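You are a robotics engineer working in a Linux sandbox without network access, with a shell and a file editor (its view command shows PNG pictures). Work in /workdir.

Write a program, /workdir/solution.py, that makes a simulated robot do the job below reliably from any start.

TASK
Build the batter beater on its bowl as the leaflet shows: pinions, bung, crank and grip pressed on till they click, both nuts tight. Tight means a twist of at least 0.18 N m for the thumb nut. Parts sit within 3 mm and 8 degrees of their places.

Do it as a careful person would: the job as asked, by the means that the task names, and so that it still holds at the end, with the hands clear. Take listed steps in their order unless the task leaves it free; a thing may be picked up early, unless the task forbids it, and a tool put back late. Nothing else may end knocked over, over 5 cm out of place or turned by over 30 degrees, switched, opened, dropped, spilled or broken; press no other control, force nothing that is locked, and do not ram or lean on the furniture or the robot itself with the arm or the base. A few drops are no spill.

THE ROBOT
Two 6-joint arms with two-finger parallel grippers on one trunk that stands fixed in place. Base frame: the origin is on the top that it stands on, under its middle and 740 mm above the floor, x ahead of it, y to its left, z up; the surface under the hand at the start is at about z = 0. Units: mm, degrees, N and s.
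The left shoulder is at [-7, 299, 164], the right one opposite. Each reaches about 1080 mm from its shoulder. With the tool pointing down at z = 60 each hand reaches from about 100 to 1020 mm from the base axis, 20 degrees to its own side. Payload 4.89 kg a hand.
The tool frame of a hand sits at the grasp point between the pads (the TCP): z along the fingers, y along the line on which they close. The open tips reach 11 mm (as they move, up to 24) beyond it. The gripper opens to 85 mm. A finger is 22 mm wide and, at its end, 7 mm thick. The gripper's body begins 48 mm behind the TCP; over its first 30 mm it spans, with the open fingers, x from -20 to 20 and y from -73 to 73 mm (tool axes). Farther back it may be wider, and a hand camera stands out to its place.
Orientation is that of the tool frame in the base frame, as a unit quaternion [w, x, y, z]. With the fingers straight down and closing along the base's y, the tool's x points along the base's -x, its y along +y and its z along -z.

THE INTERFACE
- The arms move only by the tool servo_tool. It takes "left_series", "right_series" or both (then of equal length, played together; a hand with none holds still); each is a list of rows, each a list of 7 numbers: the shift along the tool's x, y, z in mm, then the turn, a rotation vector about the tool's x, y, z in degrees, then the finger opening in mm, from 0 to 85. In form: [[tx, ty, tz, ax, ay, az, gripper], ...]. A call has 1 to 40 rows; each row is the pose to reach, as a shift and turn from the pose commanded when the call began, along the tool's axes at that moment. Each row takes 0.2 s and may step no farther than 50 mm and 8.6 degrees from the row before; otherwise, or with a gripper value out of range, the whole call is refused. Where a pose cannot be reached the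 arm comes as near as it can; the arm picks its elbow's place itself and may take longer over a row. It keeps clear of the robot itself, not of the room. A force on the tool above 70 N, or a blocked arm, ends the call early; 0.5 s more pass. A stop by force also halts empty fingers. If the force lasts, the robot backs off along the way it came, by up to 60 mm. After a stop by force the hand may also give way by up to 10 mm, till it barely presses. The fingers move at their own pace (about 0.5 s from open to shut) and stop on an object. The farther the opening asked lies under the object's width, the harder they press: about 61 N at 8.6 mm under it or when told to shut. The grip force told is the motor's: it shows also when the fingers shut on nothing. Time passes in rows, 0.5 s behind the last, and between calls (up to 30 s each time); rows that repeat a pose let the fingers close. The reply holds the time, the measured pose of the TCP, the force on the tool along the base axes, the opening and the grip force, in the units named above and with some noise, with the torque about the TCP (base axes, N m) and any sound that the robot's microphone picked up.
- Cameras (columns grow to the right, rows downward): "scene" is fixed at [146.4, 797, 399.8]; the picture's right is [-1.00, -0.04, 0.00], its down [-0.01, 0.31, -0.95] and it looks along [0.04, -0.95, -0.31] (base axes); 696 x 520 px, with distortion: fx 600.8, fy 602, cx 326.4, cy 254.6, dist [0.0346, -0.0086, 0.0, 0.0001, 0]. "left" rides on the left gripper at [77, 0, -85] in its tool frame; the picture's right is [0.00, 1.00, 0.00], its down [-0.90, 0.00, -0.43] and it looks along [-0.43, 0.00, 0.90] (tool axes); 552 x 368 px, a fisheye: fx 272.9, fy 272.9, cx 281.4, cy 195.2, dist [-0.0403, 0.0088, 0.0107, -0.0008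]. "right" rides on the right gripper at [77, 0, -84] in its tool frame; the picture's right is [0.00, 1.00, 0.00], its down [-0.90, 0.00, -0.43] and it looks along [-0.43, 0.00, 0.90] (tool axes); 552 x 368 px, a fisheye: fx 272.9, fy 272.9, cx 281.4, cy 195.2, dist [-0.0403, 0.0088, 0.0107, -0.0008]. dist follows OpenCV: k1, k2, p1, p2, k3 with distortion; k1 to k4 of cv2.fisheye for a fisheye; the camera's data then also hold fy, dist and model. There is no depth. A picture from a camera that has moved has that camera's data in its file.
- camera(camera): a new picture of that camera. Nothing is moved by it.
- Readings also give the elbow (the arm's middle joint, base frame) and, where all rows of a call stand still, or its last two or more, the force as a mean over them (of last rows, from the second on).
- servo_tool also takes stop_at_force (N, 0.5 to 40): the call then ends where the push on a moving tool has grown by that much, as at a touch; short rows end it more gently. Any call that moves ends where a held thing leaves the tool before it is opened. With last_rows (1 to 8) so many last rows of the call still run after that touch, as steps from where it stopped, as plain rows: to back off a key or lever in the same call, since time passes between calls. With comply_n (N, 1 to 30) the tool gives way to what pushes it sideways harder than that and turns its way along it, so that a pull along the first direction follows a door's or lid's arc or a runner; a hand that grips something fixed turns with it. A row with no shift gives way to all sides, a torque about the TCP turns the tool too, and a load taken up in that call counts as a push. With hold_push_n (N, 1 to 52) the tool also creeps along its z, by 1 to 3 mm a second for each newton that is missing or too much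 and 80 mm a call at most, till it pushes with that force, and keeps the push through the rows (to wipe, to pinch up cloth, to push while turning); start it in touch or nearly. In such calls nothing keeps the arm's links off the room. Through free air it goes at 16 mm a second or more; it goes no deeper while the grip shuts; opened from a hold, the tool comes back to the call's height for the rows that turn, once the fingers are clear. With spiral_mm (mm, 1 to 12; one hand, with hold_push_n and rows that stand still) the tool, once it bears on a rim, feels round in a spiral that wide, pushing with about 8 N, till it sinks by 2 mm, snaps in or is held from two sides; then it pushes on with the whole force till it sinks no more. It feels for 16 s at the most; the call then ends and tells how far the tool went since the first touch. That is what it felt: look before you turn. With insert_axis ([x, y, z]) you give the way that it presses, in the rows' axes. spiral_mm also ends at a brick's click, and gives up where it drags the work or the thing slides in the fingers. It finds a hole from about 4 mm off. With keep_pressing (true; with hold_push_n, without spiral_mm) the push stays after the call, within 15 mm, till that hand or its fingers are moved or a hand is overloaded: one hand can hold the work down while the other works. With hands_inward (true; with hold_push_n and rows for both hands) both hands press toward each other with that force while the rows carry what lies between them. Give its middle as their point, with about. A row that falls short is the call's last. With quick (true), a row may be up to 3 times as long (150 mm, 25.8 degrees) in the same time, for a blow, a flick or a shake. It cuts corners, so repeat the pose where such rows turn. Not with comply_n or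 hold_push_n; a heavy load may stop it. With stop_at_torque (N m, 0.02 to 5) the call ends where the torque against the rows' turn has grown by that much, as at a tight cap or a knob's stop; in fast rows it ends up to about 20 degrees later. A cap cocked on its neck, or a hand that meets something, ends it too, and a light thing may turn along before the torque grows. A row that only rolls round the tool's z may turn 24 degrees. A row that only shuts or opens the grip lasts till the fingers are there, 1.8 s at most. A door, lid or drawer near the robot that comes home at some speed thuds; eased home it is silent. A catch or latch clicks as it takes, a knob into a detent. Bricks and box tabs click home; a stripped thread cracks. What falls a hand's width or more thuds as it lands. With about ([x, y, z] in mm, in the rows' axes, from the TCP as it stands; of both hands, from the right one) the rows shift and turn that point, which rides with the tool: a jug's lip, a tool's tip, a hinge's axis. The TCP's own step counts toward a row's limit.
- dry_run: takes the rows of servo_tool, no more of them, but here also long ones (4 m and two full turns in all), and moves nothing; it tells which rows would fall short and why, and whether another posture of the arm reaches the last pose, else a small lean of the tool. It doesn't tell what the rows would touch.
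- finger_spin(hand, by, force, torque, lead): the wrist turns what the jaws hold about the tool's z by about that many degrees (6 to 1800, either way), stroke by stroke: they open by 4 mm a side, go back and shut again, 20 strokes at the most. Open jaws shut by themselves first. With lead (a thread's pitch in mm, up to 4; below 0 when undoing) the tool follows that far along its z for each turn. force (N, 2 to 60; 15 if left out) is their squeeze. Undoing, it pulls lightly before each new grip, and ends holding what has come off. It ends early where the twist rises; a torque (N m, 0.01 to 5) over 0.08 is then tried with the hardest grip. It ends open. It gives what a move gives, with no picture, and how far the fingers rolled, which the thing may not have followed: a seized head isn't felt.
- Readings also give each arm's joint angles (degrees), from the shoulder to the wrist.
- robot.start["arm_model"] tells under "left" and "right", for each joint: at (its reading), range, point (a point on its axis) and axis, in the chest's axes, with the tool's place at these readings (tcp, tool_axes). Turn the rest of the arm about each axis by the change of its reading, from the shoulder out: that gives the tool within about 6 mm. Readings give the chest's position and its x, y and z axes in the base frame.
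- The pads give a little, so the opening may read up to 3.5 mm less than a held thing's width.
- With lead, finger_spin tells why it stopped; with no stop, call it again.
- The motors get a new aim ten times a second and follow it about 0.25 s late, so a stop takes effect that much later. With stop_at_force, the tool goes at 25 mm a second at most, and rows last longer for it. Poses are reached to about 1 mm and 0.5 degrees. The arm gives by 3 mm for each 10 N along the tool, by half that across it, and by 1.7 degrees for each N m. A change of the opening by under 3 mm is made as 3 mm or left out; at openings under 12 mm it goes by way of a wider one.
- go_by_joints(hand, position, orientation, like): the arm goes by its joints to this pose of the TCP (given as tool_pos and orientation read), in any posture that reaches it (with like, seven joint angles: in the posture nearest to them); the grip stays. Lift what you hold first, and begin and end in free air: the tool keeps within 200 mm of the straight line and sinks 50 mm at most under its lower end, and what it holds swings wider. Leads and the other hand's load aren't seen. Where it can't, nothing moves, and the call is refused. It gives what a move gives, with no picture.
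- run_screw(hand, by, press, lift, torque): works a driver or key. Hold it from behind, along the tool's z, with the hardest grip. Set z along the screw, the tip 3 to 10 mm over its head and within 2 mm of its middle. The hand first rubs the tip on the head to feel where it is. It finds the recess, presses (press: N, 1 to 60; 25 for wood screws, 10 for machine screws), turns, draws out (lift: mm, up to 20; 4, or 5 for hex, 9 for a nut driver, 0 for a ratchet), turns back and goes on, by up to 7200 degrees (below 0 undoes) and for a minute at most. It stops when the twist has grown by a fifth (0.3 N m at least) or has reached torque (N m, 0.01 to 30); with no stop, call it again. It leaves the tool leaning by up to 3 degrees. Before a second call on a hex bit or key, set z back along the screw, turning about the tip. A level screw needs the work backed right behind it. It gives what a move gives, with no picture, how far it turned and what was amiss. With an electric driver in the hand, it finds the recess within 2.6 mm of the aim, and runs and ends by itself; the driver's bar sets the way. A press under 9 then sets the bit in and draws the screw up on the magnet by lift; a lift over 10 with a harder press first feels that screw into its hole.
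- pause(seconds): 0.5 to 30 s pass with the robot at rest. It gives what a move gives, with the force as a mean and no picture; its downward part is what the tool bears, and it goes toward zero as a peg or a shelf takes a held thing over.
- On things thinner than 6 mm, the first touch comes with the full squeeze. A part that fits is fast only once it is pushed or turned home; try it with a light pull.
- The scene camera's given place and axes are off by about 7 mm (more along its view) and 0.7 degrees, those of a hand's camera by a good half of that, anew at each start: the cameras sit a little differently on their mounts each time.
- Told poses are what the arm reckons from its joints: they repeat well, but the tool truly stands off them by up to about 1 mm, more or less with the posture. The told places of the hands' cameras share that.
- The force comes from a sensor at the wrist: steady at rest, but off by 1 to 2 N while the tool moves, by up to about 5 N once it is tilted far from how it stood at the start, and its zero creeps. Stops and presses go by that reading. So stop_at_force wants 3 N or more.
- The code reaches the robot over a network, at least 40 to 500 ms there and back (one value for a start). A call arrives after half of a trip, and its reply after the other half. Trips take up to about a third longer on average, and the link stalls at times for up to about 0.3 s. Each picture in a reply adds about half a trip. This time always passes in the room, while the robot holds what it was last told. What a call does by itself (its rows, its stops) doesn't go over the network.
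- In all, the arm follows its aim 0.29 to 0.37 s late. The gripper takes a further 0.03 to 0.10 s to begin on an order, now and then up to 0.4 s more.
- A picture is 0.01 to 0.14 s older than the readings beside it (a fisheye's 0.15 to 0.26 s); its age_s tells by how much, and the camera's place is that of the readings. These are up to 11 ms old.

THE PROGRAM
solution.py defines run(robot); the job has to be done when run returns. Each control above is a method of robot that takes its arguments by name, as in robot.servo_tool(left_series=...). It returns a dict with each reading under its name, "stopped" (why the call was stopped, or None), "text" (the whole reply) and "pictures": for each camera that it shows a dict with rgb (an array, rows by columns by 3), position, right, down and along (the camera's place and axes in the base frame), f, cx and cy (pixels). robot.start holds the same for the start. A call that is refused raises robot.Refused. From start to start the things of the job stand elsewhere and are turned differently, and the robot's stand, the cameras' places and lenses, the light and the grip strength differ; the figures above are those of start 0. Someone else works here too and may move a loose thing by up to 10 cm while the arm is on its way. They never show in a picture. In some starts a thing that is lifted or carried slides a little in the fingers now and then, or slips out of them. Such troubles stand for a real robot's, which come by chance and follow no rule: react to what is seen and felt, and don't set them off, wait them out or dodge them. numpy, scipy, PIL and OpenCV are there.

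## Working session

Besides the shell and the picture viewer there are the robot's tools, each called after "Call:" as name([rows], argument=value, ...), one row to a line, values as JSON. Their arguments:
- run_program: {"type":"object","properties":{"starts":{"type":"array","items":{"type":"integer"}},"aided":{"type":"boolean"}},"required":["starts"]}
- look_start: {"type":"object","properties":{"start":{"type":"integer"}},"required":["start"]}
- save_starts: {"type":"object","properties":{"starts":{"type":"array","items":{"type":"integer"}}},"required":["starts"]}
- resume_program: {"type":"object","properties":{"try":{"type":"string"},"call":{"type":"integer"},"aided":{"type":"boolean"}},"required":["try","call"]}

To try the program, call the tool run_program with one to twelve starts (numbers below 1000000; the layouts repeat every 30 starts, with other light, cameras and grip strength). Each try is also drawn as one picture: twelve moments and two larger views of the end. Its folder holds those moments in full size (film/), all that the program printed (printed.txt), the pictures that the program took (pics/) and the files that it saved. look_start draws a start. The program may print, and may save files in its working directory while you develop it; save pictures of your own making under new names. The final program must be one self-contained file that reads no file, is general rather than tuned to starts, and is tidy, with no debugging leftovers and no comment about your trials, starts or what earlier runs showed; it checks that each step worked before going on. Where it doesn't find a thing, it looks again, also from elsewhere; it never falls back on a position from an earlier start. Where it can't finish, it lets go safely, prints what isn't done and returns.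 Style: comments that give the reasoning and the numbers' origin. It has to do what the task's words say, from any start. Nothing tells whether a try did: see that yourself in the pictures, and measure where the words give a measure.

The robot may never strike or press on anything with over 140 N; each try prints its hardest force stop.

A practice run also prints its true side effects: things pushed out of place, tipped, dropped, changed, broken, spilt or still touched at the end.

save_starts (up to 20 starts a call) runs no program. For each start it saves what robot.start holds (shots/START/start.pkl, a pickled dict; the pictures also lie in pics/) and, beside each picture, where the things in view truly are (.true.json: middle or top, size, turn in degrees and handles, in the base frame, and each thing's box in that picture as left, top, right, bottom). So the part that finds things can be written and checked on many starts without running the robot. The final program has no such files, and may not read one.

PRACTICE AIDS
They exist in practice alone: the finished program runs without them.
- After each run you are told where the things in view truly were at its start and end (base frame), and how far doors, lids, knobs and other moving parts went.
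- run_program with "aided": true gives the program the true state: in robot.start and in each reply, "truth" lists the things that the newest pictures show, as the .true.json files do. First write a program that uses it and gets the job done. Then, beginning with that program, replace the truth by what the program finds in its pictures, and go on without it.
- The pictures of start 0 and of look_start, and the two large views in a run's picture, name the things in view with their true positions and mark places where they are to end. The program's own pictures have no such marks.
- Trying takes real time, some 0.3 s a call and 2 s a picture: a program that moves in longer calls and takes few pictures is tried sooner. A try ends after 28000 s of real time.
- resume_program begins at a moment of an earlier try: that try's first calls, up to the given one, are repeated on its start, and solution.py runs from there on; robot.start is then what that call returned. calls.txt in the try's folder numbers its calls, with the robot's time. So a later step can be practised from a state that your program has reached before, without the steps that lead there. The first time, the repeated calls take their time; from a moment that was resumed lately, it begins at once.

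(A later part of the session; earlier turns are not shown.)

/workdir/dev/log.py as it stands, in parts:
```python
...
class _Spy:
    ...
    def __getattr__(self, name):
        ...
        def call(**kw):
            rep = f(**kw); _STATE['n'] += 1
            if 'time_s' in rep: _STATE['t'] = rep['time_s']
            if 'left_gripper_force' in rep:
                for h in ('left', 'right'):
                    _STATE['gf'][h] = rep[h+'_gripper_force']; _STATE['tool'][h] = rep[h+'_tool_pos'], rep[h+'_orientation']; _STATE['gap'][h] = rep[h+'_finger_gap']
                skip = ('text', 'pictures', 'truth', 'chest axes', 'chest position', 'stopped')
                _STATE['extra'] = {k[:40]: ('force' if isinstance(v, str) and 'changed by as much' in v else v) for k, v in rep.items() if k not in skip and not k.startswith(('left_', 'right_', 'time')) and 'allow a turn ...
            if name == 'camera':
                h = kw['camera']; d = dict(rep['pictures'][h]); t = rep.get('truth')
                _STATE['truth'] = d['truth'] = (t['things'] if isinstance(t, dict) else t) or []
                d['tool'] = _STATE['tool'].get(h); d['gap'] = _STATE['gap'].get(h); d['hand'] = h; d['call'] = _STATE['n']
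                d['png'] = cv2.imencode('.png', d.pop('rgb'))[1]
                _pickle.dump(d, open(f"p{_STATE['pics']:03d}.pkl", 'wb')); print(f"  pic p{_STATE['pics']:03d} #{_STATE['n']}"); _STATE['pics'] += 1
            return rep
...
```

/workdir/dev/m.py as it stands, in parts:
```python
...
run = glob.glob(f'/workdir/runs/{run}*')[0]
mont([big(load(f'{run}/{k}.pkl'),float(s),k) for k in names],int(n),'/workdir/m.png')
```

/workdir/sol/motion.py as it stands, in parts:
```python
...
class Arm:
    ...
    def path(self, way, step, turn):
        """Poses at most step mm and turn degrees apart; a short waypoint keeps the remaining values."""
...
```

Call:
run_program(starts=[16,9,3,4,22,25,12,17], aided=true)

```text
start 16: the program crashed; ended at 69 s after 34 calls; force stops 0; side effects: none; picture: runs/020_start16/film.png
truly, at the start (base frame, mm): whisking bowl middle [155.0, -20.0, 44.0], turned -75.0 degrees; wire whisk head middle [192.0, 245.0, 64.0], turned -90.0 degrees; wire whisk head middle [192.0, 155.0, 64.0], turned -90.0 degrees; gear deck middle [52.0, 200.0, 39.0], turned -90.0 degrees; beater bush middle [5.0, -164.0, 17.0], turned -90.0 degrees; bridge post middle [121.0, -164.0, 24.0], turned -90.0 degrees; beater bush middle [5.0, -230.0, 17.0], turned -90.0 degrees; bridge post middle [121.0, -230.0, 24.0], turned -90.0 degrees; gear washer middle [121.0, -296.0, 15.0], turned -90.0 degrees; drive gear middle [188.0, -168.0, 38.0], turned -90.0 degrees; gear bridge middle [262.0, 200.0, 15.0], turned 0.0 degrees; small pinion middle [63.0, -164.0, 15.0], turned -90.0 degrees; thumb nut middle [5.0, -296.0, 17.0], turned -90.0 degrees; small pinion middle [63.0, -230.0, 15.0], turned -90.0 degrees; thumb nut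 middle [63.0, -296.0, 17.0], turned -90.0 degrees; beater crank middle [258.0, -204.0, 22.0], turned -90.0 degrees
truly, at the end (base frame, mm): whisking bowl middle [155.0, -20.0, 44.0], turned -75.0 degrees; wire whisk head middle [192.0, 245.0, 64.0], turned -90.0 degrees; wire whisk head middle [192.0, 155.0, 64.0], turned -90.0 degrees; gear deck middle [52.0, 200.0, 39.0], turned -90.0 degrees; beater bush middle [5.0, -164.0, 17.0], turned -90.0 degrees; bridge post middle [121.0, -164.0, 24.0], turned -90.0 degrees; beater bush middle [5.0, -230.0, 17.0], turned -90.0 degrees; bridge post middle [121.0, -230.0, 24.0], turned -90.0 degrees; gear washer middle [121.0, -296.0, 15.0], turned -90.0 degrees; drive gear middle [188.0, -168.0, 38.0], turned -90.0 degrees; gear bridge middle [262.0, 200.0, 15.0], turned 0.0 degrees; small pinion middle [63.0, -164.0, 15.0], turned -90.0 degrees; thumb nut middle [5.0, -296.0, 17.0], turned -90.0 degrees; small pinion middle [63.0, -230.0, 15.0], turned -90.0 degrees; thumb nut middle [63.0, -296.0, 17.0], turned -90.0 degrees; beater crank middle [258.0, -204.0, 22.0], turned -90.0 degrees
}
  pic p004 #14
  r 31s #15 [19.2, 177.4, 150.0, 215.2, 0.1, 0.2] err [-0.0, 0.3, 0.0] F [0.1, -0.4, 1.4] Mz 0.0 gap 59.8 0.0 {'opening': 60} {'head pan, tilt': [-4.0, 62.1]}
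  pic p005 #16
  r 36s #17 [192.2, 154.5, 169.8, 89.9, 0.3, 0.3] err [0.2, -0.5, -0.2, -0.1] F [-0.8, -0.4, 0.3] Mz -0.03 gap 33.9 0.0 {'opening': 34} {'head pan, tilt': [-4.0, 62.1]}
  pic p006 #18
  r 39s #19 [191.9, 154.4, 99.8, 90.0, 0.3, 0.3] err [-0.1, -0.6, 0.8] F [-0.1, 0.1, 0.2] Mz 0.0 gap 33.9 0.0  {'head pan, tilt': [-4.0, 62.1]}
  pic p007 #20
  r 44s #21 [114.8, -19.7, 169.9, 179.9, -0.0, 0.5] err [-0.2, 0.3, -0.1, -0.1] F [-0.2, -0.2, 1.2] Mz 0.0 gap 59.8 0.0 {'opening': 60} {'head pan, tilt': [-4.0, 62.1]}
  pic p008 #22
  r 48s #23 [170.4, -59.7, 260.5, 90.2, 0.1, 0.6] err [0.4, 0.3, 0.5, 0.2] F [-0.5, -0.6, 0.3] Mz -0.02 gap 59.8 0.1  {'head pan, tilt': [-4.0, 62.1]}
  r 52s #24 [-131.0, -239.0, 679.8, 89.8, 0.0, -0.3] err [-1.0, 1.0, -0.2] F [0.3, -0.4, 0.8] Mz 0.0 gap 59.8 0.1  {'head pan, tilt': [-4.0, 62.1]}
  l 57s #25 [200.3, 1.9, 298.3, -90.1, -0.4, -0.2] err [0.3, 1.9, -1.7] F [-0.2, 0.2, -0.1] Mz 0.0 gap 85.0 0.0  {'head pan, tilt': [-4.0, 62.1]}
  l 59s #26 [139.9, -190.6, 200.1, -90.1, -0.2, -0.1] err [-0.1, -0.6, 0.1, -0.1] F [0.2, 0.3, 0.3] Mz 0.02 gap 85.0 0.0  {'head pan, tilt': [-4.0, 62.1]}
  pic p009 #27
  l 62s #28 [110.9, -270.7, 200.1, -90.1, -0.2, -0.1] err [0.9, -0.7, 0.1, -0.1] F [-0.5, -0.3, 0.2] Mz 0.0 gap 85.0 0.1  {'head pan, tilt': [-4.0, 62.1]}
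  pic p010 #29
  l 64s #30 [121.2, -296.0, 110.4, -89.7, -0.1, -0.1] err [0.2, 0.0, 0.4] F [0.1, 0.1, 0.1] Mz 0.01 gap 39.9 0.2 {'opening': 40} {'head pan, tilt': [-4.0, 62.1]}
  pic p011 #31
  l 67s #32 [121.2, -296.0, 38.2, -89.7, -0.1, -0.1] err [0.2, 0.0, 0.2] F [-0.8, 0.1, 0.3] Mz 0.0 gap 39.9 0.0  {'head pan, tilt': [-4.0, 62.1]}
  pic p012 #33
  l 69s #34 [121.0, -295.9, 125.1, -89.7, -0.1, -0.1] err [-0.1, 0.1, 0.1] F [-0.4, -0.2, -0.5] Mz -0.01 gap 39.9 0.1  {'head pan, tilt': [-4.0, 62.1]}
Traceback (most recent call last):
  File "solution.py", line 227, in run
    _run(_Spy(robot))
    ~~~~^^^^^^^^^^^^^
  File "solution.py", line 185, in run
    look(l, [*c[0]['centre'][:2], 125], [*c[0]['centre'][:2], z], opening=40)
              ~^^^
IndexError: list index out of range

start 9: the program crashed; ended at 63 s after 34 calls; force stops 0; side effects: none; picture: runs/020_start9/film.png
truly, at the start (base frame, mm): whisking bowl middle [162.0, -9.0, 44.0], turned -93.0 degrees; wire whisk head middle [192.0, 245.0, 64.0], turned -90.0 degrees; wire whisk head middle [192.0, 155.0, 64.0], turned -90.0 degrees; gear deck middle [52.0, 200.0, 39.0], turned -90.0 degrees; bridge post middle [121.0, -164.0, 24.0], turned -90.0 degrees; beater bush middle [5.0, -230.0, 17.0], turned -90.0 degrees; gear washer middle [121.0, -296.0, 15.0], turned -90.0 degrees; drive gear middle [188.0, -168.0, 38.0], turned -90.0 degrees; gear bridge middle [262.0, 200.0, 15.0], turned 0.0 degrees; thumb nut middle [5.0, -296.0, 17.0], turned -90.0 degrees; small pinion middle [63.0, -230.0, 15.0], turned -90.0 degrees; thumb nut middle [63.0, -296.0, 17.0], turned -90.0 degrees; beater crank middle [258.0, -204.0, 22.0], turned -90.0 degrees; crank grip middle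 [185.0, -238.0, 27.0], turned -90.0 degrees; filler bung middle [185.0, -298.0, 19.0], turned -90.0 degrees; batter beater leaflet middle [433.0, -323.0, 133.0], turned -83.0 degrees
truly, at the end (base frame, mm): whisking bowl middle [162.0, -9.0, 44.0], turned -93.0 degrees; wire whisk head middle [192.0, 155.0, 64.0], turned -90.0 degrees; gear deck middle [52.0, 200.0, 39.0], turned -90.0 degrees; beater bush middle [5.0, -164.0, 17.0], turned -90.0 degrees; bridge post middle [121.0, -164.0, 24.0], turned -90.0 degrees; beater bush middle [5.0, -230.0, 17.0], turned -90.0 degrees; bridge post middle [121.0, -230.0, 24.0], turned -90.0 degrees; gear washer middle [121.0, -296.0, 15.0], turned -90.0 degrees; drive gear middle [188.0, -168.0, 38.0], turned -90.0 degrees; gear bridge middle [262.0, 200.0, 15.0], turned 0.0 degrees; small pinion middle [63.0, -164.0, 15.0], turned -90.0 degrees; thumb nut middle [5.0, -296.0, 17.0], turned -90.0 degrees; small pinion middle [63.0, -230.0, 15.0], turned -90.0 degrees; thumb nut middle [63.0, -296.0, 17.0], turned -90.0 degrees; beater crank middle [258.0, -204.0, 22.0], turned -90.0 degrees; crank grip middle [185.0, -238.0, 27.0], turned -90.0 degrees
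, -0.2, 0.0] err [0.3, -0.2, 0.0] F [0.1, -0.3, 0.7] Mz 0.01 gap 59.8 0.1 {'opening': 60} 
  pic p002 #10
  r 23s #11 [16.5, 235.8, 170.4, 135.0, 0.3, -0.1] err [-0.1, 0.4, 0.4] F [-0.2, 0.2, 0.1] Mz 0.01 gap 59.8 0.0 {'opening': 60} 
  pic p003 #12
  r 26s #13 [2.0, 200.2, 124.5, 179.7, 0.1, -0.1] err [0.0, 0.2, -0.5] F [0.1, 0.1, 0.5] Mz 0.0 gap 59.8 0.0 {'opening': 60} 
  pic p004 #14
  r 30s #15 [19.3, 177.0, 150.1, 215.2, 0.1, -0.1] err [0.1, -0.1, 0.1] F [0.0, -0.3, 0.3] Mz 0.01 gap 59.8 0.0 {'opening': 60} 
  pic p005 #16
  r 34s #17 [192.0, 155.0, 170.4, 90.2, 0.2, -0.3] err [0.0, 0.0, 0.4, 0.2] F [-0.2, -0.4, 0.3] Mz 0.0 gap 33.9 0.0 {'opening': 34} 
  pic p006 #18
  r 37s #19 [191.8, 154.9, 99.5, 90.2, 0.2, -0.3] err [-0.2, -0.1, 0.5] F [-0.1, 0.0, 0.4] Mz 0.01 gap 33.9 0.1  
  pic p007 #20
  r 41s #21 [122.0, -8.5, 170.7, 179.9, 0.1, -0.1] err [0.0, 0.5, 0.7, -0.1] F [0.2, 0.1, 0.5] Mz -0.01 gap 59.8 0.0 {'opening': 60} 
  pic p008 #22
  r 44s #23 [169.9, -59.5, 259.4, 90.1, -0.1, 0.1] err [-0.1, 0.5, -0.6, 0.1] F [-0.1, 0.3, -0.1] Mz -0.01 gap 59.8 0.1  
  r 49s #24 [-130.0, -240.8, 679.9, 90.0, 0.1, -0.2] err [0.0, -0.8, -0.1] F [-0.2, -0.4, 0.2] Mz 0.0 gap 59.8 0.0  
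  l 53s #25 [199.2, 1.1, 297.8, -90.2, -0.2, -0.2] err [-0.8, 1.1, -2.2] F [-0.2, 0.3, 0.2] Mz 0.0 gap 85.0 0.1  
  l 56s #26 [139.5, -190.4, 199.9, -90.2, -0.1, -0.1] err [-0.5, -0.4, -0.1, -0.2] F [-0.3, 0.5, -0.1] Mz -0.01 gap 85.0 0.0  
  pic p009 #27
  l 58s #28 [109.8, -270.2, 199.7, -89.6, -0.1, -0.1] err [-0.2, -0.2, -0.3, 0.4] F [-0.1, -0.1, 0.0] Mz -0.01 gap 85.0 0.2  
  pic p010 #29
  l 60s #30 [121.4, -296.0, 109.8, -89.7, -0.3, -0.3] err [0.4, 0.0, -0.2] F [-0.1, 0.4, 0.3] Mz 0.01 gap 40.2 0.0 {'opening': 40} 
  pic p011 #31
  l 62s #32 [121.4, -296.0, 38.5, -89.7, -0.3, -0.3] err [0.4, 0.0, 0.5] F [-0.3, 0.0, 0.5] Mz 0.02 gap 40.2 0.1  
  pic p012 #33
  l 63s #34 [121.0, -295.5, 124.9, -89.6, -0.1, -0.2] err [-0.3, 0.5, -0.1] F [0.1, 0.0, -0.5] Mz -0.03 gap 40.2 0.0  
Traceback (most recent call last):
  File "solution.py", line 227, in run
    _run(_Spy(robot))
    ~~~~^^^^^^^^^^^^^
  File "solution.py", line 185, in run
    look(l, [*c[0]['centre'][:2], 125], [*c[0]['centre'][:2], z], opening=40)
              ~^^^
IndexError: list index out of range

start 3: the program crashed; ended at 61 s after 34 calls; force stops 0; side effects: none; picture: runs/020_start3/film.png
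truly, at the start (base frame, mm): whisking bowl middle [162.0, -17.0, 44.0], turned -108.0 degrees; wire whisk head middle [196.0, 257.0, 64.0], turned -93.0 degrees; wire whisk head middle [192.0, 167.0, 64.0], turned -93.0 degrees; gear deck middle [54.0, 218.0, 39.0], turned -93.0 degrees; bridge post middle [121.0, -164.0, 24.0], turned -90.0 degrees; beater bush middle [5.0, -230.0, 17.0], turned -90.0 degrees; bridge post middle [121.0, -230.0, 24.0], turned -90.0 degrees; gear washer middle [121.0, -296.0, 15.0], turned -90.0 degrees; drive gear middle [188.0, -168.0, 38.0], turned -90.0 degrees; gear bridge middle [264.0, 208.0, 15.0], turned -3.0 degrees; small pinion middle [63.0, -164.0, 15.0], turned -90.0 degrees; thumb nut middle [5.0, -296.0, 17.0], turned -90.0 degrees; small pinion middle [63.0, -230.0, 15.0], turned -90.0 degrees; thumb nut middle [63.0, -296.0, 17.0], turned -90.0 degrees; beater crank middle [258.0, -204.0, 22.0], turned -90.0 degrees; crank grip middle [185.0, -238.0, 27.0], turned -90.0 degrees
truly, at the end (base frame, mm): whisking bowl middle [162.0, -17.0, 44.0], turned -108.0 degrees; wire whisk head middle [196.0, 257.0, 64.0], turned -93.0 degrees; wire whisk head middle [192.0, 167.0, 64.0], turned -93.0 degrees; gear deck middle [54.0, 218.0, 39.0], turned -93.0 degrees; beater bush middle [5.0, -164.0, 17.0], turned -90.0 degrees; bridge post middle [121.0, -164.0, 24.0], turned -90.0 degrees; beater bush middle [5.0, -230.0, 17.0], turned -90.0 degrees; bridge post middle [121.0, -230.0, 24.0], turned -90.0 degrees; gear washer middle [121.0, -296.0, 15.0], turned -90.0 degrees; drive gear middle [188.0, -168.0, 38.0], turned -90.0 degrees; gear bridge middle [264.0, 208.0, 15.0], turned -3.0 degrees; small pinion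 middle [63.0, -164.0, 15.0], turned -90.0 degrees; thumb nut middle [5.0, -296.0, 17.0], turned -90.0 degrees; small pinion middle [63.0, -230.0, 15.0], turned -90.0 degrees; thumb nut middle [63.0, -296.0, 17.0], turned -90.0 degrees; beater crank middle [258.0, -204.0, 22.0], turned -90.0 degrees
8, 0.2, 0.1] err [-0.4, 0.7, 1.5] F [0.3, 0.4, 0.2] Mz 0.0 gap 59.9 0.1 {'opening': 60} 
  pic p002 #10
  r 22s #11 [19.0, 253.8, 169.4, 135.0, -0.0, 0.0] err [0.4, 0.4, -0.6] F [0.1, 0.3, 0.1] Mz -0.01 gap 59.9 0.0 {'opening': 60} 
  pic p003 #12
  r 25s #13 [3.8, 217.1, 125.4, 180.1, 0.2, -0.0] err [-0.2, -0.9, 0.4] F [0.1, -0.1, 0.2] Mz 0.01 gap 59.9 0.1 {'opening': 60} 
  pic p004 #14
  r 28s #15 [21.2, 195.1, 150.4, 214.9, 0.2, -0.1] err [-0.0, 0.0, 0.4] F [0.3, 0.2, 0.1] Mz 0.01 gap 59.9 0.1 {'opening': 60} 
  pic p005 #16
  r 33s #17 [192.0, 167.5, 169.9, 90.2, 0.2, 0.1] err [0.0, 0.5, -0.1, 0.2] F [-0.3, 0.0, -0.1] Mz 0.0 gap 34.0 0.1 {'opening': 34} 
  pic p006 #18
  r 35s #19 [191.8, 167.0, 99.2, 90.3, 0.1, 0.1] err [-0.2, 0.0, 0.2] F [0.3, 0.3, -0.1] Mz 0.0 gap 34.0 0.0  
  pic p007 #20
  r 39s #21 [121.5, -17.0, 169.7, 179.9, -0.0, 0.0] err [-0.5, 0.0, -0.3, -0.1] F [0.1, 0.1, 0.1] Mz -0.01 gap 59.9 0.1 {'opening': 60} 
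  pic p008 #22
  r 42s #23 [169.8, -59.8, 260.2, 89.7, -0.2, 0.1] err [-0.2, 0.2, 0.2, -0.3] F [0.2, 0.2, -0.4] Mz -0.01 gap 59.9 0.0  
  r 47s #24 [-131.7, -242.4, 678.9, 89.9, 0.0, -0.2] err [-1.7, -2.4, -1.1] F [0.3, 0.4, -0.2] Mz 0.01 gap 59.9 0.2  
  l 51s #25 [199.7, 0.6, 299.0, -90.0, -0.3, -0.3] err [-0.3, 0.6, -1.0] F [0.1, -0.3, -0.1] Mz 0.01 gap 85.1 0.1  
  l 53s #26 [139.3, -189.8, 198.9, -90.0, -0.2, -0.2] err [-0.7, 0.2, -1.1, -0.0] F [0.5, -0.3, 0.3] Mz 0.0 gap 85.1 0.2  
  pic p009 #27
  l 55s #28 [109.0, -270.2, 200.4, -90.0, -0.2, -0.2] err [-1.0, -0.2, 0.4, -0.0] F [0.1, -0.1, -0.3] Mz -0.01 gap 85.1 0.1  
  pic p010 #29
  l 57s #30 [121.3, -295.8, 110.2, -90.0, -0.2, -0.2] err [0.3, 0.2, 0.2] F [0.3, -0.5, 0.0] Mz 0.02 gap 40.0 0.1 {'opening': 40} 
  pic p011 #31
  l 59s #32 [120.5, -296.1, 38.0, -90.0, -0.2, -0.2] err [-0.5, -0.1, 0.0] F [0.1, -0.8, 0.5] Mz 0.01 gap 40.0 0.0  
  pic p012 #33
  l 61s #34 [120.5, -295.9, 124.8, -90.0, -0.2, -0.2] err [-0.2, 0.2, -0.2] F [0.5, -0.7, -0.4] Mz -0.01 gap 40.0 0.1  
Traceback (most recent call last):
  File "solution.py", line 227, in run
    _run(_Spy(robot))
    ~~~~^^^^^^^^^^^^^
  File "solution.py", line 185, in run
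    look(l, [*c[0]['centre'][:2], 125], [*c[0]['centre'][:2], z], opening=40)
              ~^^^
IndexError: list index out of range

start 4: the program crashed; ended at 72 s after 34 calls; force stops 0; side effects: none; picture: runs/020_start4/film.png
truly, at the start (base frame, mm): whisking bowl middle [133.0, 44.0, 44.0], turned -93.0 degrees; wire whisk head middle [192.0, 294.0, 64.0], turned -90.0 degrees; gear deck middle [52.0, 250.0, 39.0], turned -90.0 degrees; beater bush middle [5.0, -114.0, 17.0], turned -90.0 degrees; bridge post middle [121.0, -114.0, 24.0], turned -90.0 degrees; beater bush middle [5.0, -180.0, 17.0], turned -90.0 degrees; bridge post middle [121.0, -180.0, 24.0], turned -90.0 degrees; drive gear middle [188.0, -118.0, 38.0], turned -90.0 degrees; gear bridge middle [262.0, 250.0, 15.0], turned 0.0 degrees; thumb nut middle [5.0, -246.0, 17.0], turned -90.0 degrees; small pinion middle [63.0, -180.0, 15.0], turned -90.0 degrees; thumb nut middle [63.0, -246.0, 17.0], turned -90.0 degrees; beater crank middle [258.0, -154.0, 22.0], turned -90.0 degrees; crank grip middle [185.0, -188.0, 27.0], turned -90.0 degrees; filler bung middle [185.0, -248.0, 19.0], turned -90.0 degrees; batter beater leaflet middle [446.0, -244.0, 133.0], turned -88.0 degrees
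truly, at the end (base frame, mm): whisking bowl middle [133.0, 44.0, 44.0], turned -93.0 degrees; wire whisk head middle [192.0, 294.0, 64.0], turned -90.0 degrees; wire whisk head middle [192.0, 204.0, 64.0], turned -90.0 degrees; gear deck middle [52.0, 250.0, 39.0], turned -90.0 degrees; beater bush middle [5.0, -114.0, 17.0], turned -90.0 degrees; bridge post middle [121.0, -114.0, 24.0], turned -90.0 degrees; beater bush middle [5.0, -180.0, 17.0], turned -90.0 degrees; bridge post middle [121.0, -180.0, 24.0], turned -90.0 degrees; gear washer middle [121.0, -246.0, 15.0], turned -90.0 degrees; drive gear middle [188.0, -118.0, 38.0], turned -90.0 degrees; gear bridge middle [262.0, 250.0, 15.0], turned 0.0 degrees; small pinion middle [63.0, -114.0, 15.0], turned -90.0 degrees; thumb nut middle [5.0, -246.0, 17.0], turned -90.0 degrees; small pinion middle [63.0, -180.0, 15.0], turned -90.0 degrees; thumb nut middle [63.0, -246.0, 17.0], turned -90.0 degrees; beater crank middle [258.0, -154.0, 22.0], turned -90.0 degrees
hed as f': 'row 7 (row 7: the arm would meet the other arm; short by 11.0 mm and 0.0 degrees)'}
  pic p002 #10
  r 25s #11 [16.7, 286.1, 169.9, 134.7, 0.1, -0.1] err [0.1, 0.7, -0.1] F [0.2, 0.4, -0.1] Mz 0.0 gap 60.0 0.1 {'opening': 60} 
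  pic p003 #12
  r 29s #13 [2.0, 250.0, 125.2, 179.8, -0.1, -0.0] err [0.0, 0.0, 0.2] F [-0.2, 0.2, 0.2] Mz 0.01 gap 60.0 0.0 {'opening': 60} 
  pic p004 #14
  r 32s #15 [19.6, 227.0, 149.4, 214.9, 0.2, -0.2] err [0.4, -0.1, -0.6] F [0.1, 0.0, -0.2] Mz 0.02 gap 60.0 0.1 {'opening': 60} 
  pic p005 #16
  r 38s #17 [191.9, 205.0, 170.3, 90.2, 0.2, -0.1] err [-0.1, 1.0, 0.3, 0.2] F [0.1, 0.5, -0.1] Mz 0.0 gap 34.0 0.0 {'opening': 34} 
  pic p006 #18
  r 41s #19 [191.8, 203.5, 99.2, 90.2, 0.2, -0.1] err [-0.2, -0.5, 0.2] F [-0.1, 0.4, 0.3] Mz 0.02 gap 34.0 0.1  
  pic p007 #20
  r 46s #21 [93.3, 44.4, 170.3, 179.9, 0.2, -0.1] err [0.3, 0.4, 0.3, -0.1] F [0.1, 0.8, -0.4] Mz 0.01 gap 60.0 0.0 {'opening': 60} 
  pic p008 #22
  r 50s #23 [169.8, -59.2, 261.3, 90.0, 0.2, -0.4] err [-0.2, 0.8, 1.3, 0.0] F [-0.3, 0.5, -0.5] Mz 0.01 gap 60.0 0.1  
  r 54s #24 [-128.3, -238.6, 681.0, 90.2, -0.0, -0.2] err [1.7, 1.4, 1.0] F [-0.4, 0.1, -0.2] Mz 0.02 gap 60.0 0.1  
  l 59s #25 [199.0, 0.7, 298.2, -90.1, -0.3, -0.2] err [-1.0, 0.7, -1.8] F [-0.1, 0.1, 0.1] Mz 0.01 gap 85.2 0.1  
  l 62s #26 [139.2, -190.1, 199.7, -90.1, -0.1, -0.1] err [-0.8, -0.1, -0.3, -0.1] F [-0.2, 0.1, 0.2] Mz -0.01 gap 85.2 0.0  
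  pic p009 #27
  l 64s #28 [109.8, -270.1, 200.8, -90.1, -0.1, -0.1] err [-0.2, -0.1, 0.8, -0.1] F [-0.3, 0.1, 0.0] Mz -0.01 gap 85.2 0.0  
  pic p010 #29
  l 67s #30 [121.0, -246.0, 109.9, -90.1, -0.1, -0.1] err [0.0, 0.0, -0.1] F [0.0, 0.2, 0.1] Mz -0.01 gap 40.4 0.0 {'opening': 40} 
  pic p011 #31
  l 70s #32 [120.5, -246.0, 38.5, -90.1, -0.1, -0.1] err [-0.5, 0.0, 0.5] F [0.1, 0.0, 0.3] Mz 0.0 gap 40.4 0.1  
  pic p012 #33
  l 72s #34 [120.9, -245.9, 125.1, -90.1, -0.1, -0.1] err [0.2, 0.1, 0.1] F [-0.1, -0.4, -0.3] Mz 0.0 gap 40.4 0.2  
Traceback (most recent call last):
  File "solution.py", line 227, in run
    _run(_Spy(robot))
    ~~~~^^^^^^^^^^^^^
  File "solution.py", line 185, in run
    look(l, [*c[0]['centre'][:2], 125], [*c[0]['centre'][:2], z], opening=40)
              ~^^^
IndexError: list index out of range

start 22: the program crashed; ended at 63 s after 34 calls; force stops 0; side effects: none; picture: runs/020_start22/film.png
truly, at the start (base frame, mm): whisking bowl middle [165.0, -17.0, 44.0], turned -109.0 degrees; wire whisk head middle [195.0, 258.0, 64.0], turned -90.0 degrees; wire whisk head middle [194.0, 168.0, 64.0], turned -90.0 degrees; gear deck middle [54.0, 214.0, 39.0], turned -90.0 degrees; beater bush middle [5.0, -164.0, 17.0], turned -90.0 degrees; bridge post middle [121.0, -164.0, 24.0], turned -90.0 degrees; beater bush middle [5.0, -230.0, 17.0], turned -90.0 degrees; bridge post middle [121.0, -230.0, 24.0], turned -90.0 degrees; gear washer middle [121.0, -296.0, 15.0], turned -90.0 degrees; drive gear middle [188.0, -168.0, 38.0], turned -90.0 degrees; gear bridge middle [264.0, 213.0, 15.0], turned 0.0 degrees; small pinion middle [63.0, -164.0, 15.0], turned -90.0 degrees; thumb nut middle [5.0, -296.0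, 17.0], turned -90.0 degrees; small pinion middle [63.0, -230.0, 15.0], turned -90.0 degrees; thumb nut middle [63.0, -296.0, 17.0], turned -90.0 degrees; beater crank middle [258.0, -204.0, 22.0], turned -90.0 degrees
truly, at the end (base frame, mm): whisking bowl middle [165.0, -17.0, 44.0], turned -109.0 degrees; wire whisk head middle [195.0, 258.0, 64.0], turned -90.0 degrees; wire whisk head middle [194.0, 168.0, 64.0], turned -90.0 degrees; gear deck middle [54.0, 214.0, 39.0], turned -90.0 degrees; beater bush middle [5.0, -164.0, 17.0], turned -90.0 degrees; bridge post middle [121.0, -164.0, 24.0], turned -90.0 degrees; beater bush middle [5.0, -230.0, 17.0], turned -90.0 degrees; bridge post middle [121.0, -230.0, 24.0], turned -90.0 degrees; gear washer middle [121.0, -296.0, 15.0], turned -90.0 degrees; drive gear middle [188.0, -168.0, 38.0], turned -90.0 degrees; gear bridge middle [264.0, 213.0, 15.0], turned 0.0 degrees; small pinion middle [63.0, -164.0, 15.0], turned -90.0 degrees; thumb nut middle [5.0, -296.0, 17.0], turned -90.0 degrees; small pinion middle [63.0, -230.0, 15.0], turned -90.0 degrees; thumb nut middle [63.0, -296.0, 17.0], turned -90.0 degrees; beater crank middle [258.0, -204.0, 22.0], turned -90.0 degrees
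25.5, 90.1, 0.1, -0.1] err [0.1, 0.0, 0.5] F [-0.1, 0.0, 0.2] Mz 0.01 gap 60.0 0.1 {'opening': 60} 
  pic p002 #10
  r 23s #11 [18.6, 249.7, 170.3, 134.8, 0.3, -0.2] err [-0.0, 0.3, 0.3] F [0.1, 0.5, 0.0] Mz 0.01 gap 60.0 0.0 {'opening': 60} 
  pic p003 #12
  r 26s #13 [4.4, 213.7, 125.1, 180.0, 0.3, -0.1] err [0.4, -0.3, 0.1] F [0.1, 0.2, 0.2] Mz 0.01 gap 60.0 0.0 {'opening': 60} 
  pic p004 #14
  r 29s #15 [21.0, 190.9, 150.0, 215.2, 0.2, -0.2] err [-0.2, -0.2, 0.0] F [0.0, 0.2, -0.2] Mz -0.01 gap 60.0 0.1 {'opening': 60} 
  pic p005 #16
  r 34s #17 [193.8, 168.0, 170.4, 90.0, 0.2, 0.1] err [-0.2, 0.0, 0.4, -0.0] F [-0.6, 0.3, 0.1] Mz 0.01 gap 34.0 0.1 {'opening': 34} 
  pic p006 #18
  r 36s #19 [194.2, 167.4, 99.2, 90.1, 0.2, 0.1] err [0.2, -0.6, 0.2] F [-0.1, 0.4, 0.0] Mz 0.01 gap 34.0 0.0  
  pic p007 #20
  r 40s #21 [123.6, -16.3, 169.9, 180.0, -0.1, 0.2] err [-1.4, 0.7, -0.1, 0.0] F [0.3, 0.7, 0.2] Mz -0.01 gap 60.0 0.0 {'opening': 60} 
  pic p008 #22
  r 44s #23 [170.0, -60.1, 260.4, 90.0, 0.1, 0.1] err [0.0, -0.1, 0.4, -0.0] F [-0.4, 0.4, -0.3] Mz -0.03 gap 60.0 0.1  
  r 48s #24 [-129.0, -237.8, 681.4, 90.1, 0.2, -0.1] err [1.0, 2.2, 1.4] F [0.1, 0.2, 0.1] Mz 0.01 gap 60.0 0.1  
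  l 52s #25 [198.9, 1.3, 298.5, -90.0, -0.4, -0.1] err [-1.1, 1.3, -1.5] F [0.5, -0.5, 0.5] Mz 0.0 gap 85.2 0.0  
  l 55s #26 [139.6, -190.4, 200.2, -90.0, -0.2, -0.1] err [-0.4, -0.4, 0.2, -0.0] F [0.4, -0.4, 0.5] Mz 0.0 gap 85.2 0.1  
  pic p009 #27
  l 57s #28 [109.9, -270.1, 200.1, -90.0, -0.3, 0.0] err [-0.1, -0.1, 0.1, 0.0] F [0.9, -0.4, 0.2] Mz 0.0 gap 85.2 0.0  
  pic p010 #29
  l 59s #30 [120.6, -296.1, 109.9, -90.0, -0.2, 0.0] err [-0.4, -0.1, -0.1] F [0.0, -0.2, 0.0] Mz 0.0 gap 40.4 0.1 {'opening': 40} 
  pic p011 #31
  l 61s #32 [120.6, -296.2, 38.3, -90.0, -0.2, 0.0] err [-0.4, -0.2, 0.3] F [0.1, -0.1, 0.4] Mz 0.01 gap 40.4 0.0  
  pic p012 #33
  l 62s #34 [120.6, -295.9, 124.9, -90.0, -0.2, 0.0] err [-0.1, 0.2, -0.1] F [-0.3, 0.0, -0.5] Mz -0.01 gap 40.4 0.0  
Traceback (most recent call last):
  File "solution.py", line 227, in run
    _run(_Spy(robot))
    ~~~~^^^^^^^^^^^^^
  File "solution.py", line 185, in run
    look(l, [*c[0]['centre'][:2], 125], [*c[0]['centre'][:2], z], opening=40)
              ~^^^
IndexError: list index out of range

start 25: the program crashed; ended at 67 s after 34 calls; force stops 0; side effects: none; picture: runs/020_start25/film.png
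truly, at the start (base frame, mm): whisking bowl middle [139.0, -26.0, 44.0], turned -84.0 degrees; wire whisk head middle [197.0, 254.0, 64.0], turned -94.0 degrees; gear deck middle [54.0, 218.0, 39.0], turned -94.0 degrees; beater bush middle [5.0, -164.0, 17.0], turned -90.0 degrees; bridge post middle [121.0, -164.0, 24.0], turned -90.0 degrees; beater bush middle [5.0, -230.0, 17.0], turned -90.0 degrees; gear washer middle [121.0, -296.0, 15.0], turned -90.0 degrees; drive gear middle [188.0, -168.0, 38.0], turned -90.0 degrees; gear bridge middle [264.0, 205.0, 15.0], turned -4.0 degrees; small pinion middle [63.0, -164.0, 15.0], turned -90.0 degrees; thumb nut middle [5.0, -296.0, 17.0], turned -90.0 degrees; small pinion middle [63.0, -230.0, 15.0], turned -90.0 degrees; thumb nut middle [63.0, -296.0, 17.0], turned -90.0 degrees; beater crank middle [258.0, -204.0, 22.0], turned -90.0 degrees; crank grip middle [185.0, -238.0, 27.0], turned -90.0 degrees; filler bung middle [185.0, -298.0, 19.0], turned -90.0 degrees
truly, at the end (base frame, mm): whisking bowl middle [139.0, -26.0, 44.0], turned -84.0 degrees; wire whisk head middle [197.0, 254.0, 64.0], turned -94.0 degrees; wire whisk head middle [191.0, 164.0, 64.0], turned -94.0 degrees; gear deck middle [54.0, 218.0, 39.0], turned -94.0 degrees; beater bush middle [5.0, -164.0, 17.0], turned -90.0 degrees; bridge post middle [121.0, -164.0, 24.0], turned -90.0 degrees; beater bush middle [5.0, -230.0, 17.0], turned -90.0 degrees; bridge post middle [121.0, -230.0, 24.0], turned -90.0 degrees; gear washer middle [121.0, -296.0, 15.0], turned -90.0 degrees; drive gear middle [188.0, -168.0, 38.0], turned -90.0 degrees; gear bridge middle [264.0, 205.0, 15.0], turned -4.0 degrees; small pinion middle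 [63.0, -164.0, 15.0], turned -90.0 degrees; thumb nut middle [5.0, -296.0, 17.0], turned -90.0 degrees; small pinion middle [63.0, -230.0, 15.0], turned -90.0 degrees; thumb nut middle [63.0, -296.0, 17.0], turned -90.0 degrees; beater crank middle [258.0, -204.0, 22.0], turned -90.0 degrees
, 125.0, 89.8, 0.2, 0.0] err [0.3, -0.3, 0.0] F [-0.5, -0.3, 0.9] Mz 0.0 gap 60.0 0.2 {'opening': 60} 
  pic p002 #10
  r 24s #11 [18.7, 253.3, 169.8, 135.3, 0.1, 0.0] err [0.1, -0.1, -0.2] F [0.7, 0.7, 0.5] Mz 0.0 gap 60.0 0.0 {'opening': 60} 
  pic p003 #12
  r 28s #13 [4.1, 217.8, 124.8, 179.9, 0.2, 0.1] err [0.1, -0.2, -0.2] F [-0.1, 0.5, 0.5] Mz 0.0 gap 60.0 0.1 {'opening': 60} 
  pic p004 #14
  r 31s #15 [21.0, 194.9, 150.4, 214.9, 0.1, -0.1] err [-0.2, -0.2, 0.4] F [0.3, 0.0, 0.7] Mz 0.0 gap 60.0 0.1 {'opening': 60} 
  pic p005 #16
  r 36s #17 [191.1, 164.8, 170.3, 90.1, -0.2, 0.0] err [0.1, 0.8, 0.3, 0.1] F [-0.1, 0.3, 0.9] Mz 0.0 gap 33.8 0.1 {'opening': 34} 
  pic p006 #18
  r 38s #19 [191.3, 164.6, 99.3, 90.2, -0.2, 0.0] err [0.3, 0.6, 0.3] F [-0.8, 0.5, 0.8] Mz 0.0 gap 33.8 0.0  
  pic p007 #20
  r 43s #21 [98.9, -26.3, 169.1, 180.2, -0.2, -0.2] err [-0.1, -0.3, -0.9, 0.2] F [0.2, 0.7, 0.5] Mz -0.01 gap 60.0 0.0 {'opening': 60} 
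  pic p008 #22
  r 46s #23 [170.1, -60.4, 260.3, 89.8, -0.2, -0.2] err [0.1, -0.4, 0.3, -0.2] F [-0.2, 0.6, 0.3] Mz -0.01 gap 60.0 0.1  
  r 51s #24 [-129.5, -239.9, 680.2, 89.8, 0.0, -0.2] err [0.5, 0.1, 0.2] F [-0.4, 0.5, 0.5] Mz 0.0 gap 60.0 0.1  
  l 56s #25 [198.2, 0.7, 298.6, -89.9, -0.4, -0.2] err [-1.8, 0.7, -1.4] F [-0.5, 0.2, 0.0] Mz 0.0 gap 85.1 0.1  
  l 58s #26 [138.4, -190.8, 200.3, -89.9, -0.2, -0.1] err [-1.6, -0.8, 0.3, 0.1] F [0.5, 0.1, 0.0] Mz 0.0 gap 85.1 0.0  
  pic p009 #27
  l 60s #28 [110.2, -270.0, 200.0, -89.9, -0.2, -0.1] err [0.2, 0.0, 0.0, 0.1] F [0.4, 0.6, -0.2] Mz 0.0 gap 85.1 0.0  
  pic p010 #29
  l 62s #30 [120.8, -296.4, 110.2, -90.0, -0.2, -0.1] err [-0.2, -0.4, 0.2] F [-0.2, 0.5, -0.1] Mz 0.01 gap 40.3 0.1 {'opening': 40} 
  pic p011 #31
  l 65s #32 [120.9, -296.0, 37.9, -90.0, -0.2, -0.1] err [-0.1, 0.0, -0.1] F [-0.3, 0.8, -0.1] Mz 0.01 gap 40.3 0.1  
  pic p012 #33
  l 66s #34 [120.4, -295.7, 124.9, -90.0, -0.2, -0.1] err [-0.5, 0.3, -0.1] F [-0.4, 0.7, -0.4] Mz -0.02 gap 40.3 0.1  
Traceback (most recent call last):
  File "solution.py", line 227, in run
    _run(_Spy(robot))
    ~~~~^^^^^^^^^^^^^
  File "solution.py", line 185, in run
    look(l, [*c[0]['centre'][:2], 125], [*c[0]['centre'][:2], z], opening=40)
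              ~^^^
IndexError: list index out of range

start 12: the program crashed; ended at 62 s after 34 calls; force stops 0; side effects: none; picture: runs/020_start12/film.png
truly, at the start (base frame, mm): whisking bowl middle [163.0, -20.0, 44.0], turned -82.0 degrees; wire whisk head middle [192.0, 245.0, 64.0], turned -90.0 degrees; wire whisk head middle [192.0, 155.0, 64.0], turned -90.0 degrees; gear deck middle [52.0, 200.0, 39.0], turned -90.0 degrees; bridge post middle [121.0, -164.0, 24.0], turned -90.0 degrees; beater bush middle [5.0, -230.0, 17.0], turned -90.0 degrees; bridge post middle [121.0, -230.0, 24.0], turned -90.0 degrees; gear washer middle [121.0, -296.0, 15.0], turned -90.0 degrees; drive gear middle [188.0, -168.0, 38.0], turned -90.0 degrees; gear bridge middle [262.0, 200.0, 15.0], turned 0.0 degrees; thumb nut middle [5.0, -296.0, 17.0], turned -90.0 degrees; thumb nut middle [63.0, -296.0, 17.0], turned -90.0 degrees; beater crank middle [258.0, -204.0, 22.0], turned -90.0 degrees; crank grip middle [185.0, -238.0, 27.0], turned -90.0 degrees; filler bung middle [185.0, -298.0, 19.0], turned -90.0 degrees; batter beater leaflet middle [450.0, -227.0, 133.0], turned -87.0 degrees
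truly, at the end (base frame, mm): whisking bowl middle [163.0, -20.0, 44.0], turned -82.0 degrees; wire whisk head middle [192.0, 155.0, 64.0], turned -90.0 degrees; gear deck middle [52.0, 200.0, 39.0], turned -90.0 degrees; beater bush middle [5.0, -164.0, 17.0], turned -90.0 degrees; bridge post middle [121.0, -164.0, 24.0], turned -90.0 degrees; beater bush middle [5.0, -230.0, 17.0], turned -90.0 degrees; bridge post middle [121.0, -230.0, 24.0], turned -90.0 degrees; gear washer middle [121.0, -296.0, 15.0], turned -90.0 degrees; drive gear middle [188.0, -168.0, 38.0], turned -90.0 degrees; gear bridge middle [262.0, 200.0, 15.0], turned 0.0 degrees; small pinion middle [63.0, -164.0, 15.0], turned -90.0 degrees; thumb nut middle [5.0, -296.0, 17.0], turned -90.0 degrees; small pinion middle [63.0, -230.0, 15.0], turned -90.0 degrees; thumb nut middle [63.0, -296.0, 17.0], turned -90.0 degrees; beater crank middle [258.0, -204.0, 22.0], turned -90.0 degrees; crank grip middle [185.0, -238.0, 27.0], turned -90.0 degrees
25.0, 90.3, -0.2, 0.1] err [0.1, 0.1, 0.0] F [0.8, 0.1, 0.4] Mz 0.0 gap 59.8 0.1 {'opening': 60} 
  pic p002 #10
  r 22s #11 [16.5, 235.2, 170.3, 134.8, 0.0, -0.1] err [-0.1, -0.2, 0.3] F [0.5, -0.8, 0.4] Mz 0.0 gap 59.8 0.1 {'opening': 60} 
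  pic p003 #12
  r 26s #13 [2.5, 199.6, 124.6, 180.1, -0.3, -0.2] err [0.5, -0.4, -0.4] F [0.1, -0.7, 0.8] Mz 0.0 gap 59.8 0.0 {'opening': 60} 
  pic p004 #14
  r 28s #15 [19.3, 177.2, 150.2, 215.0, 0.0, -0.4] err [0.1, 0.1, 0.2] F [0.4, -0.5, 0.7] Mz 0.0 gap 59.8 0.1 {'opening': 60} 
  pic p005 #16
  r 33s #17 [191.8, 155.2, 170.5, 89.8, -0.2, -0.4] err [-0.2, 0.2, 0.5, -0.2] F [-1.0, -0.4, 0.1] Mz 0.0 gap 34.0 0.1 {'opening': 34} 
  pic p006 #18
  r 36s #19 [192.0, 154.8, 99.5, 89.8, -0.2, -0.4] err [0.0, -0.2, 0.5] F [0.1, -0.5, 0.3] Mz 0.02 gap 34.0 0.1  
  pic p007 #20
  r 40s #21 [123.5, -19.9, 170.1, 180.0, -0.3, -0.5] err [0.5, 0.1, 0.1, -0.0] F [0.3, -0.6, -0.7] Mz 0.01 gap 59.8 0.1 {'opening': 60} 
  pic p008 #22
  r 43s #23 [170.4, -60.0, 259.8, 90.2, -0.0, -0.5] err [0.4, 0.0, -0.2, 0.2] F [0.1, -0.1, 0.0] Mz 0.0 gap 59.8 0.1  
  r 48s #24 [-128.9, -239.2, 680.8, 90.2, -0.0, 0.0] err [1.1, 0.8, 0.8] F [0.9, -0.4, 0.2] Mz -0.01 gap 59.8 0.1  
  l 52s #25 [199.7, 1.0, 298.8, -90.2, -0.1, -0.2] err [-0.3, 1.0, -1.2] F [-0.4, 0.1, 0.0] Mz 0.0 gap 85.3 0.1  
  l 54s #26 [139.8, -189.9, 199.3, -90.1, 0.1, -0.1] err [-0.2, 0.1, -0.7, -0.1] F [-0.4, 0.5, -0.2] Mz 0.0 gap 85.3 0.0  
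  pic p009 #27
  l 56s #28 [110.2, -270.2, 200.1, -89.6, -0.0, -0.2] err [0.2, -0.2, 0.1, 0.4] F [-0.5, 0.2, -0.1] Mz -0.02 gap 85.3 0.0  
  pic p010 #29
  l 59s #30 [121.4, -295.8, 109.7, -89.6, 0.1, -0.1] err [0.4, 0.2, -0.3] F [-0.2, -0.1, 0.1] Mz -0.01 gap 40.1 0.2 {'opening': 40} 
  pic p011 #31
  l 61s #32 [121.1, -295.5, 38.0, -89.6, 0.1, -0.1] err [0.1, 0.5, 0.0] F [-0.1, 0.1, 0.1] Mz 0.0 gap 40.1 0.0  
  pic p012 #33
  l 62s #34 [121.0, -295.3, 125.3, -89.6, 0.1, -0.1] err [-0.1, 0.4, 0.3] F [0.1, 0.4, -0.2] Mz 0.01 gap 40.1 0.0  
Traceback (most recent call last):
  File "solution.py", line 227, in run
    _run(_Spy(robot))
    ~~~~^^^^^^^^^^^^^
  File "solution.py", line 185, in run
    look(l, [*c[0]['centre'][:2], 125], [*c[0]['centre'][:2], z], opening=40)
              ~^^^
IndexError: list index out of range

start 17: the program crashed; ended at 63 s after 34 calls; force stops 0; side effects: none; picture: runs/020_start17/film.png
truly, at the start (base frame, mm): whisking bowl middle [142.0, -22.0, 44.0], turned -84.0 degrees; wire whisk head middle [191.0, 248.0, 64.0], turned -86.0 degrees; wire whisk head middle [198.0, 158.0, 64.0], turned -86.0 degrees; gear deck middle [55.0, 193.0, 39.0], turned -86.0 degrees; beater bush middle [5.0, -164.0, 17.0], turned -90.0 degrees; bridge post middle [121.0, -164.0, 24.0], turned -90.0 degrees; beater bush middle [5.0, -230.0, 17.0], turned -90.0 degrees; bridge post middle [121.0, -230.0, 24.0], turned -90.0 degrees; gear washer middle [121.0, -296.0, 15.0], turned -90.0 degrees; drive gear middle [188.0, -168.0, 38.0], turned -90.0 degrees; gear bridge middle [264.0, 208.0, 15.0], turned 4.0 degrees; thumb nut middle [5.0, -296.0, 17.0], turned -90.0 degrees; thumb nut middle [63.0, -296.0, 17.0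], turned -90.0 degrees; beater crank middle [258.0, -204.0, 22.0], turned -90.0 degrees; crank grip middle [185.0, -238.0, 27.0], turned -90.0 degrees; filler bung middle [185.0, -298.0, 19.0], turned -90.0 degrees
truly, at the end (base frame, mm): whisking bowl middle [142.0, -22.0, 44.0], turned -84.0 degrees; wire whisk head middle [191.0, 248.0, 64.0], turned -86.0 degrees; wire whisk head middle [198.0, 158.0, 64.0], turned -86.0 degrees; gear deck middle [55.0, 193.0, 39.0], turned -86.0 degrees; beater bush middle [5.0, -164.0, 17.0], turned -90.0 degrees; bridge post middle [121.0, -164.0, 24.0], turned -90.0 degrees; beater bush middle [5.0, -230.0, 17.0], turned -90.0 degrees; bridge post middle [121.0, -230.0, 24.0], turned -90.0 degrees; gear washer middle [121.0, -296.0, 15.0], turned -90.0 degrees; drive gear middle [188.0, -168.0, 38.0], turned -90.0 degrees; gear bridge middle [264.0, 208.0, 15.0], turned 4.0 degrees; small pinion middle [63.0, -164.0, 15.0], turned -90.0 degrees; thumb nut middle [5.0, -296.0, 17.0], turned -90.0 degrees; small pinion middle [63.0, -230.0, 15.0], turned -90.0 degrees; thumb nut middle [63.0, -296.0, 17.0], turned -90.0 degrees; beater crank middle [258.0, -204.0, 22.0], turned -90.0 degrees
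25.3, 90.2, 0.0, 0.2] err [0.0, 0.2, 0.3] F [0.2, 0.0, 1.2] Mz 0.0 gap 59.9 0.0 {'opening': 60} 
  pic p002 #10
  r 23s #11 [19.6, 228.4, 169.9, 134.9, -0.0, 0.0] err [-0.0, 0.0, -0.1] F [0.6, 0.5, 0.4] Mz 0.0 gap 59.9 0.1 {'opening': 60} 
  pic p003 #12
  r 26s #13 [4.8, 192.4, 125.2, 180.1, -0.3, 0.0] err [-0.2, -0.6, 0.2] F [0.1, -0.5, 0.7] Mz 0.01 gap 59.9 0.1 {'opening': 60} 
  pic p004 #14
  r 29s #15 [22.3, 170.1, 150.3, 214.8, -0.1, 0.0] err [0.1, 0.0, 0.3] F [0.5, -0.1, 0.8] Mz 0.02 gap 59.9 0.0 {'opening': 60} 
  pic p005 #16
  r 34s #17 [190.9, 248.7, 169.7, 90.4, 0.1, 0.1] err [-0.1, 0.7, -0.3, 0.4] F [-0.4, -0.5, 0.2] Mz -0.01 gap 34.0 0.0 {'opening': 34} 
  pic p006 #18
  r 36s #19 [190.9, 248.1, 98.7, 90.4, 0.1, 0.1] err [-0.1, 0.1, -0.3] F [0.4, 0.2, 0.9] Mz 0.01 gap 34.0 0.0  
  pic p007 #20
  r 40s #21 [101.2, -21.6, 170.8, 179.8, -0.0, 0.2] err [-0.8, 0.4, 0.8, -0.2] F [0.0, 0.1, 0.9] Mz 0.0 gap 59.9 0.1 {'opening': 60} 
  pic p008 #22
  r 44s #23 [169.8, -59.7, 260.7, 90.0, -0.0, 0.3] err [-0.2, 0.3, 0.7, 0.0] F [0.4, -0.5, 0.1] Mz 0.0 gap 59.9 0.0  
  r 48s #24 [-131.0, -239.0, 679.8, 89.9, -0.3, -0.2] err [-1.0, 1.0, -0.2] F [-0.2, 0.2, 0.3] Mz 0.0 gap 59.9 0.0  
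  l 52s #25 [198.4, 0.8, 298.4, -90.0, -0.2, -0.3] err [-1.6, 0.8, -1.6] F [-0.2, -0.6, -0.2] Mz 0.0 gap 85.1 0.0  
  l 55s #26 [139.4, -190.2, 199.3, -90.0, -0.0, -0.2] err [-0.6, -0.2, -0.7, 0.0] F [0.1, -0.3, -0.8] Mz 0.0 gap 85.1 0.1  
  pic p009 #27
  l 57s #28 [110.0, -270.2, 200.0, -90.0, -0.0, -0.2] err [0.0, -0.2, 0.0, 0.0] F [0.0, -0.6, 0.7] Mz 0.0 gap 85.1 0.0  
  pic p010 #29
  l 59s #30 [120.7, -296.0, 110.4, -90.0, -0.0, -0.2] err [-0.3, 0.0, 0.4] F [0.0, -0.7, 0.7] Mz -0.01 gap 40.3 0.0 {'opening': 40} 
  pic p011 #31
  l 61s #32 [120.6, -295.7, 37.7, -90.0, -0.0, -0.2] err [-0.4, 0.3, -0.3] F [0.2, -0.6, 0.1] Mz 0.0 gap 40.3 0.0  
  pic p012 #33
  l 62s #34 [120.7, -295.8, 124.8, -90.0, -0.0, -0.2] err [-0.0, 0.0, -0.2] F [-0.2, 0.4, 0.4] Mz -0.02 gap 40.3 0.0  
Traceback (most recent call last):
  File "solution.py", line 227, in run
    _run(_Spy(robot))
    ~~~~^^^^^^^^^^^^^
  File "solution.py", line 185, in run
    look(l, [*c[0]['centre'][:2], 125], [*c[0]['centre'][:2], z], opening=40)
              ~^^^
IndexError: list index out of range
```

```bash
cd /workdir && cat > dev/vis.py <<'E'
import pickle, glob, numpy as np, cv2
def project(d, P):
    P = np.asarray(P, float) - d['position']
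    x, y, z = P @ d['right'], P @ d['down'], P @ d['along']
    r = np.hypot(x, y); th = np.arctan2(r, z); k = d['dist']; t2 = th*th
    s = th*(1+t2*(k[0]+t2*(k[1]+t2*(k[2]+t2*k[3]))))/np.maximum(r, 1e-9)
    return np.stack([d['cx']+d['f']*x*s, d['cy']+d['fy']*y*s], -1)
def rect(d, o, u, v, w, h, s):
    X, Y = np.meshgrid(np.arange(-w/2, w/2, 1/s), np.arange(-h/2, h/2, 1/s))
    P = np.array(o) + X[..., None]*np.array(u) + Y[..., None]*np.array(v)
    m = project(d, P).astype(np.float32)
    return cv2.remap(d['rgb'][..., ::-1], m[..., 0], m[..., 1], cv2.INTER_CUBIC)
def load(p):
    d = pickle.load(open(p, 'rb'))
    if 'png' in d: d['rgb'] = cv2.imdecode(d.pop('png'), 1)
    return d
def pic(run, start, n): return load(f'/workdir/runs/{run:03d}_start{start}/' + (f'p{n:03d}' if isinstance(n, int) else n) + '.pkl')
def mont(ims, n, out='/workdir/m.png'):
    h = max(i.shape[0] for i in ims); w = max(i.shape[1] for i in ims)
    ims = [cv2.copyMakeBorder(i, 0, h-i.shape[0], 0, w-i.shape[1], cv2.BORDER_CONSTANT) for i in ims]
    while len(ims) % n: ims.append(np.zeros_like(ims[0]))
    cv2.imwrite(out, np.vstack([np.hstack(ims[i:i+n]) for i in range(0, len(ims), n)]))
def big(d, s=1.2, label=None):
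    im = cv2.resize(d['rgb'][..., ::-1], None, fx=s, fy=s, interpolation=cv2.INTER_CUBIC if s >= 1 else cv2.INTER_AREA)
    if label: cv2.putText(im, label, (5, 18), 0, 0.6, (0, 255, 255), 2)
    return im
def crop(d, P, half=50, size=480, label=None, gamma=1.0):
    P = np.array(P, float); a = P - d['position']; a /= np.linalg.norm(a)
    u = np.cross(a, [0, 0, 1.]); 
    u = u/np.linalg.norm(u) if np.linalg.norm(u) > 0.15 else -d['right']
    v = np.cross(a, u)
    im = rect(d, P, u, v, 2*half, 2*half, size/(2*half))
    if gamma != 1: im = (255*(im/255.)**gamma).astype(np.uint8)
    if label: cv2.putText(im, label, (5, 18), 0, 0.6, (0, 255, 255), 2)
    return im
E
python3 - <<'E'
import sys; sys.path.insert(0,'dev')
from vis import *
mont([big(pic(20,s,n),0.87,f'{s} p{n}') for s in (16,9) for n in (0,1,2,5,6,8,9,11)],4)
E
```

```text
(no output)
```

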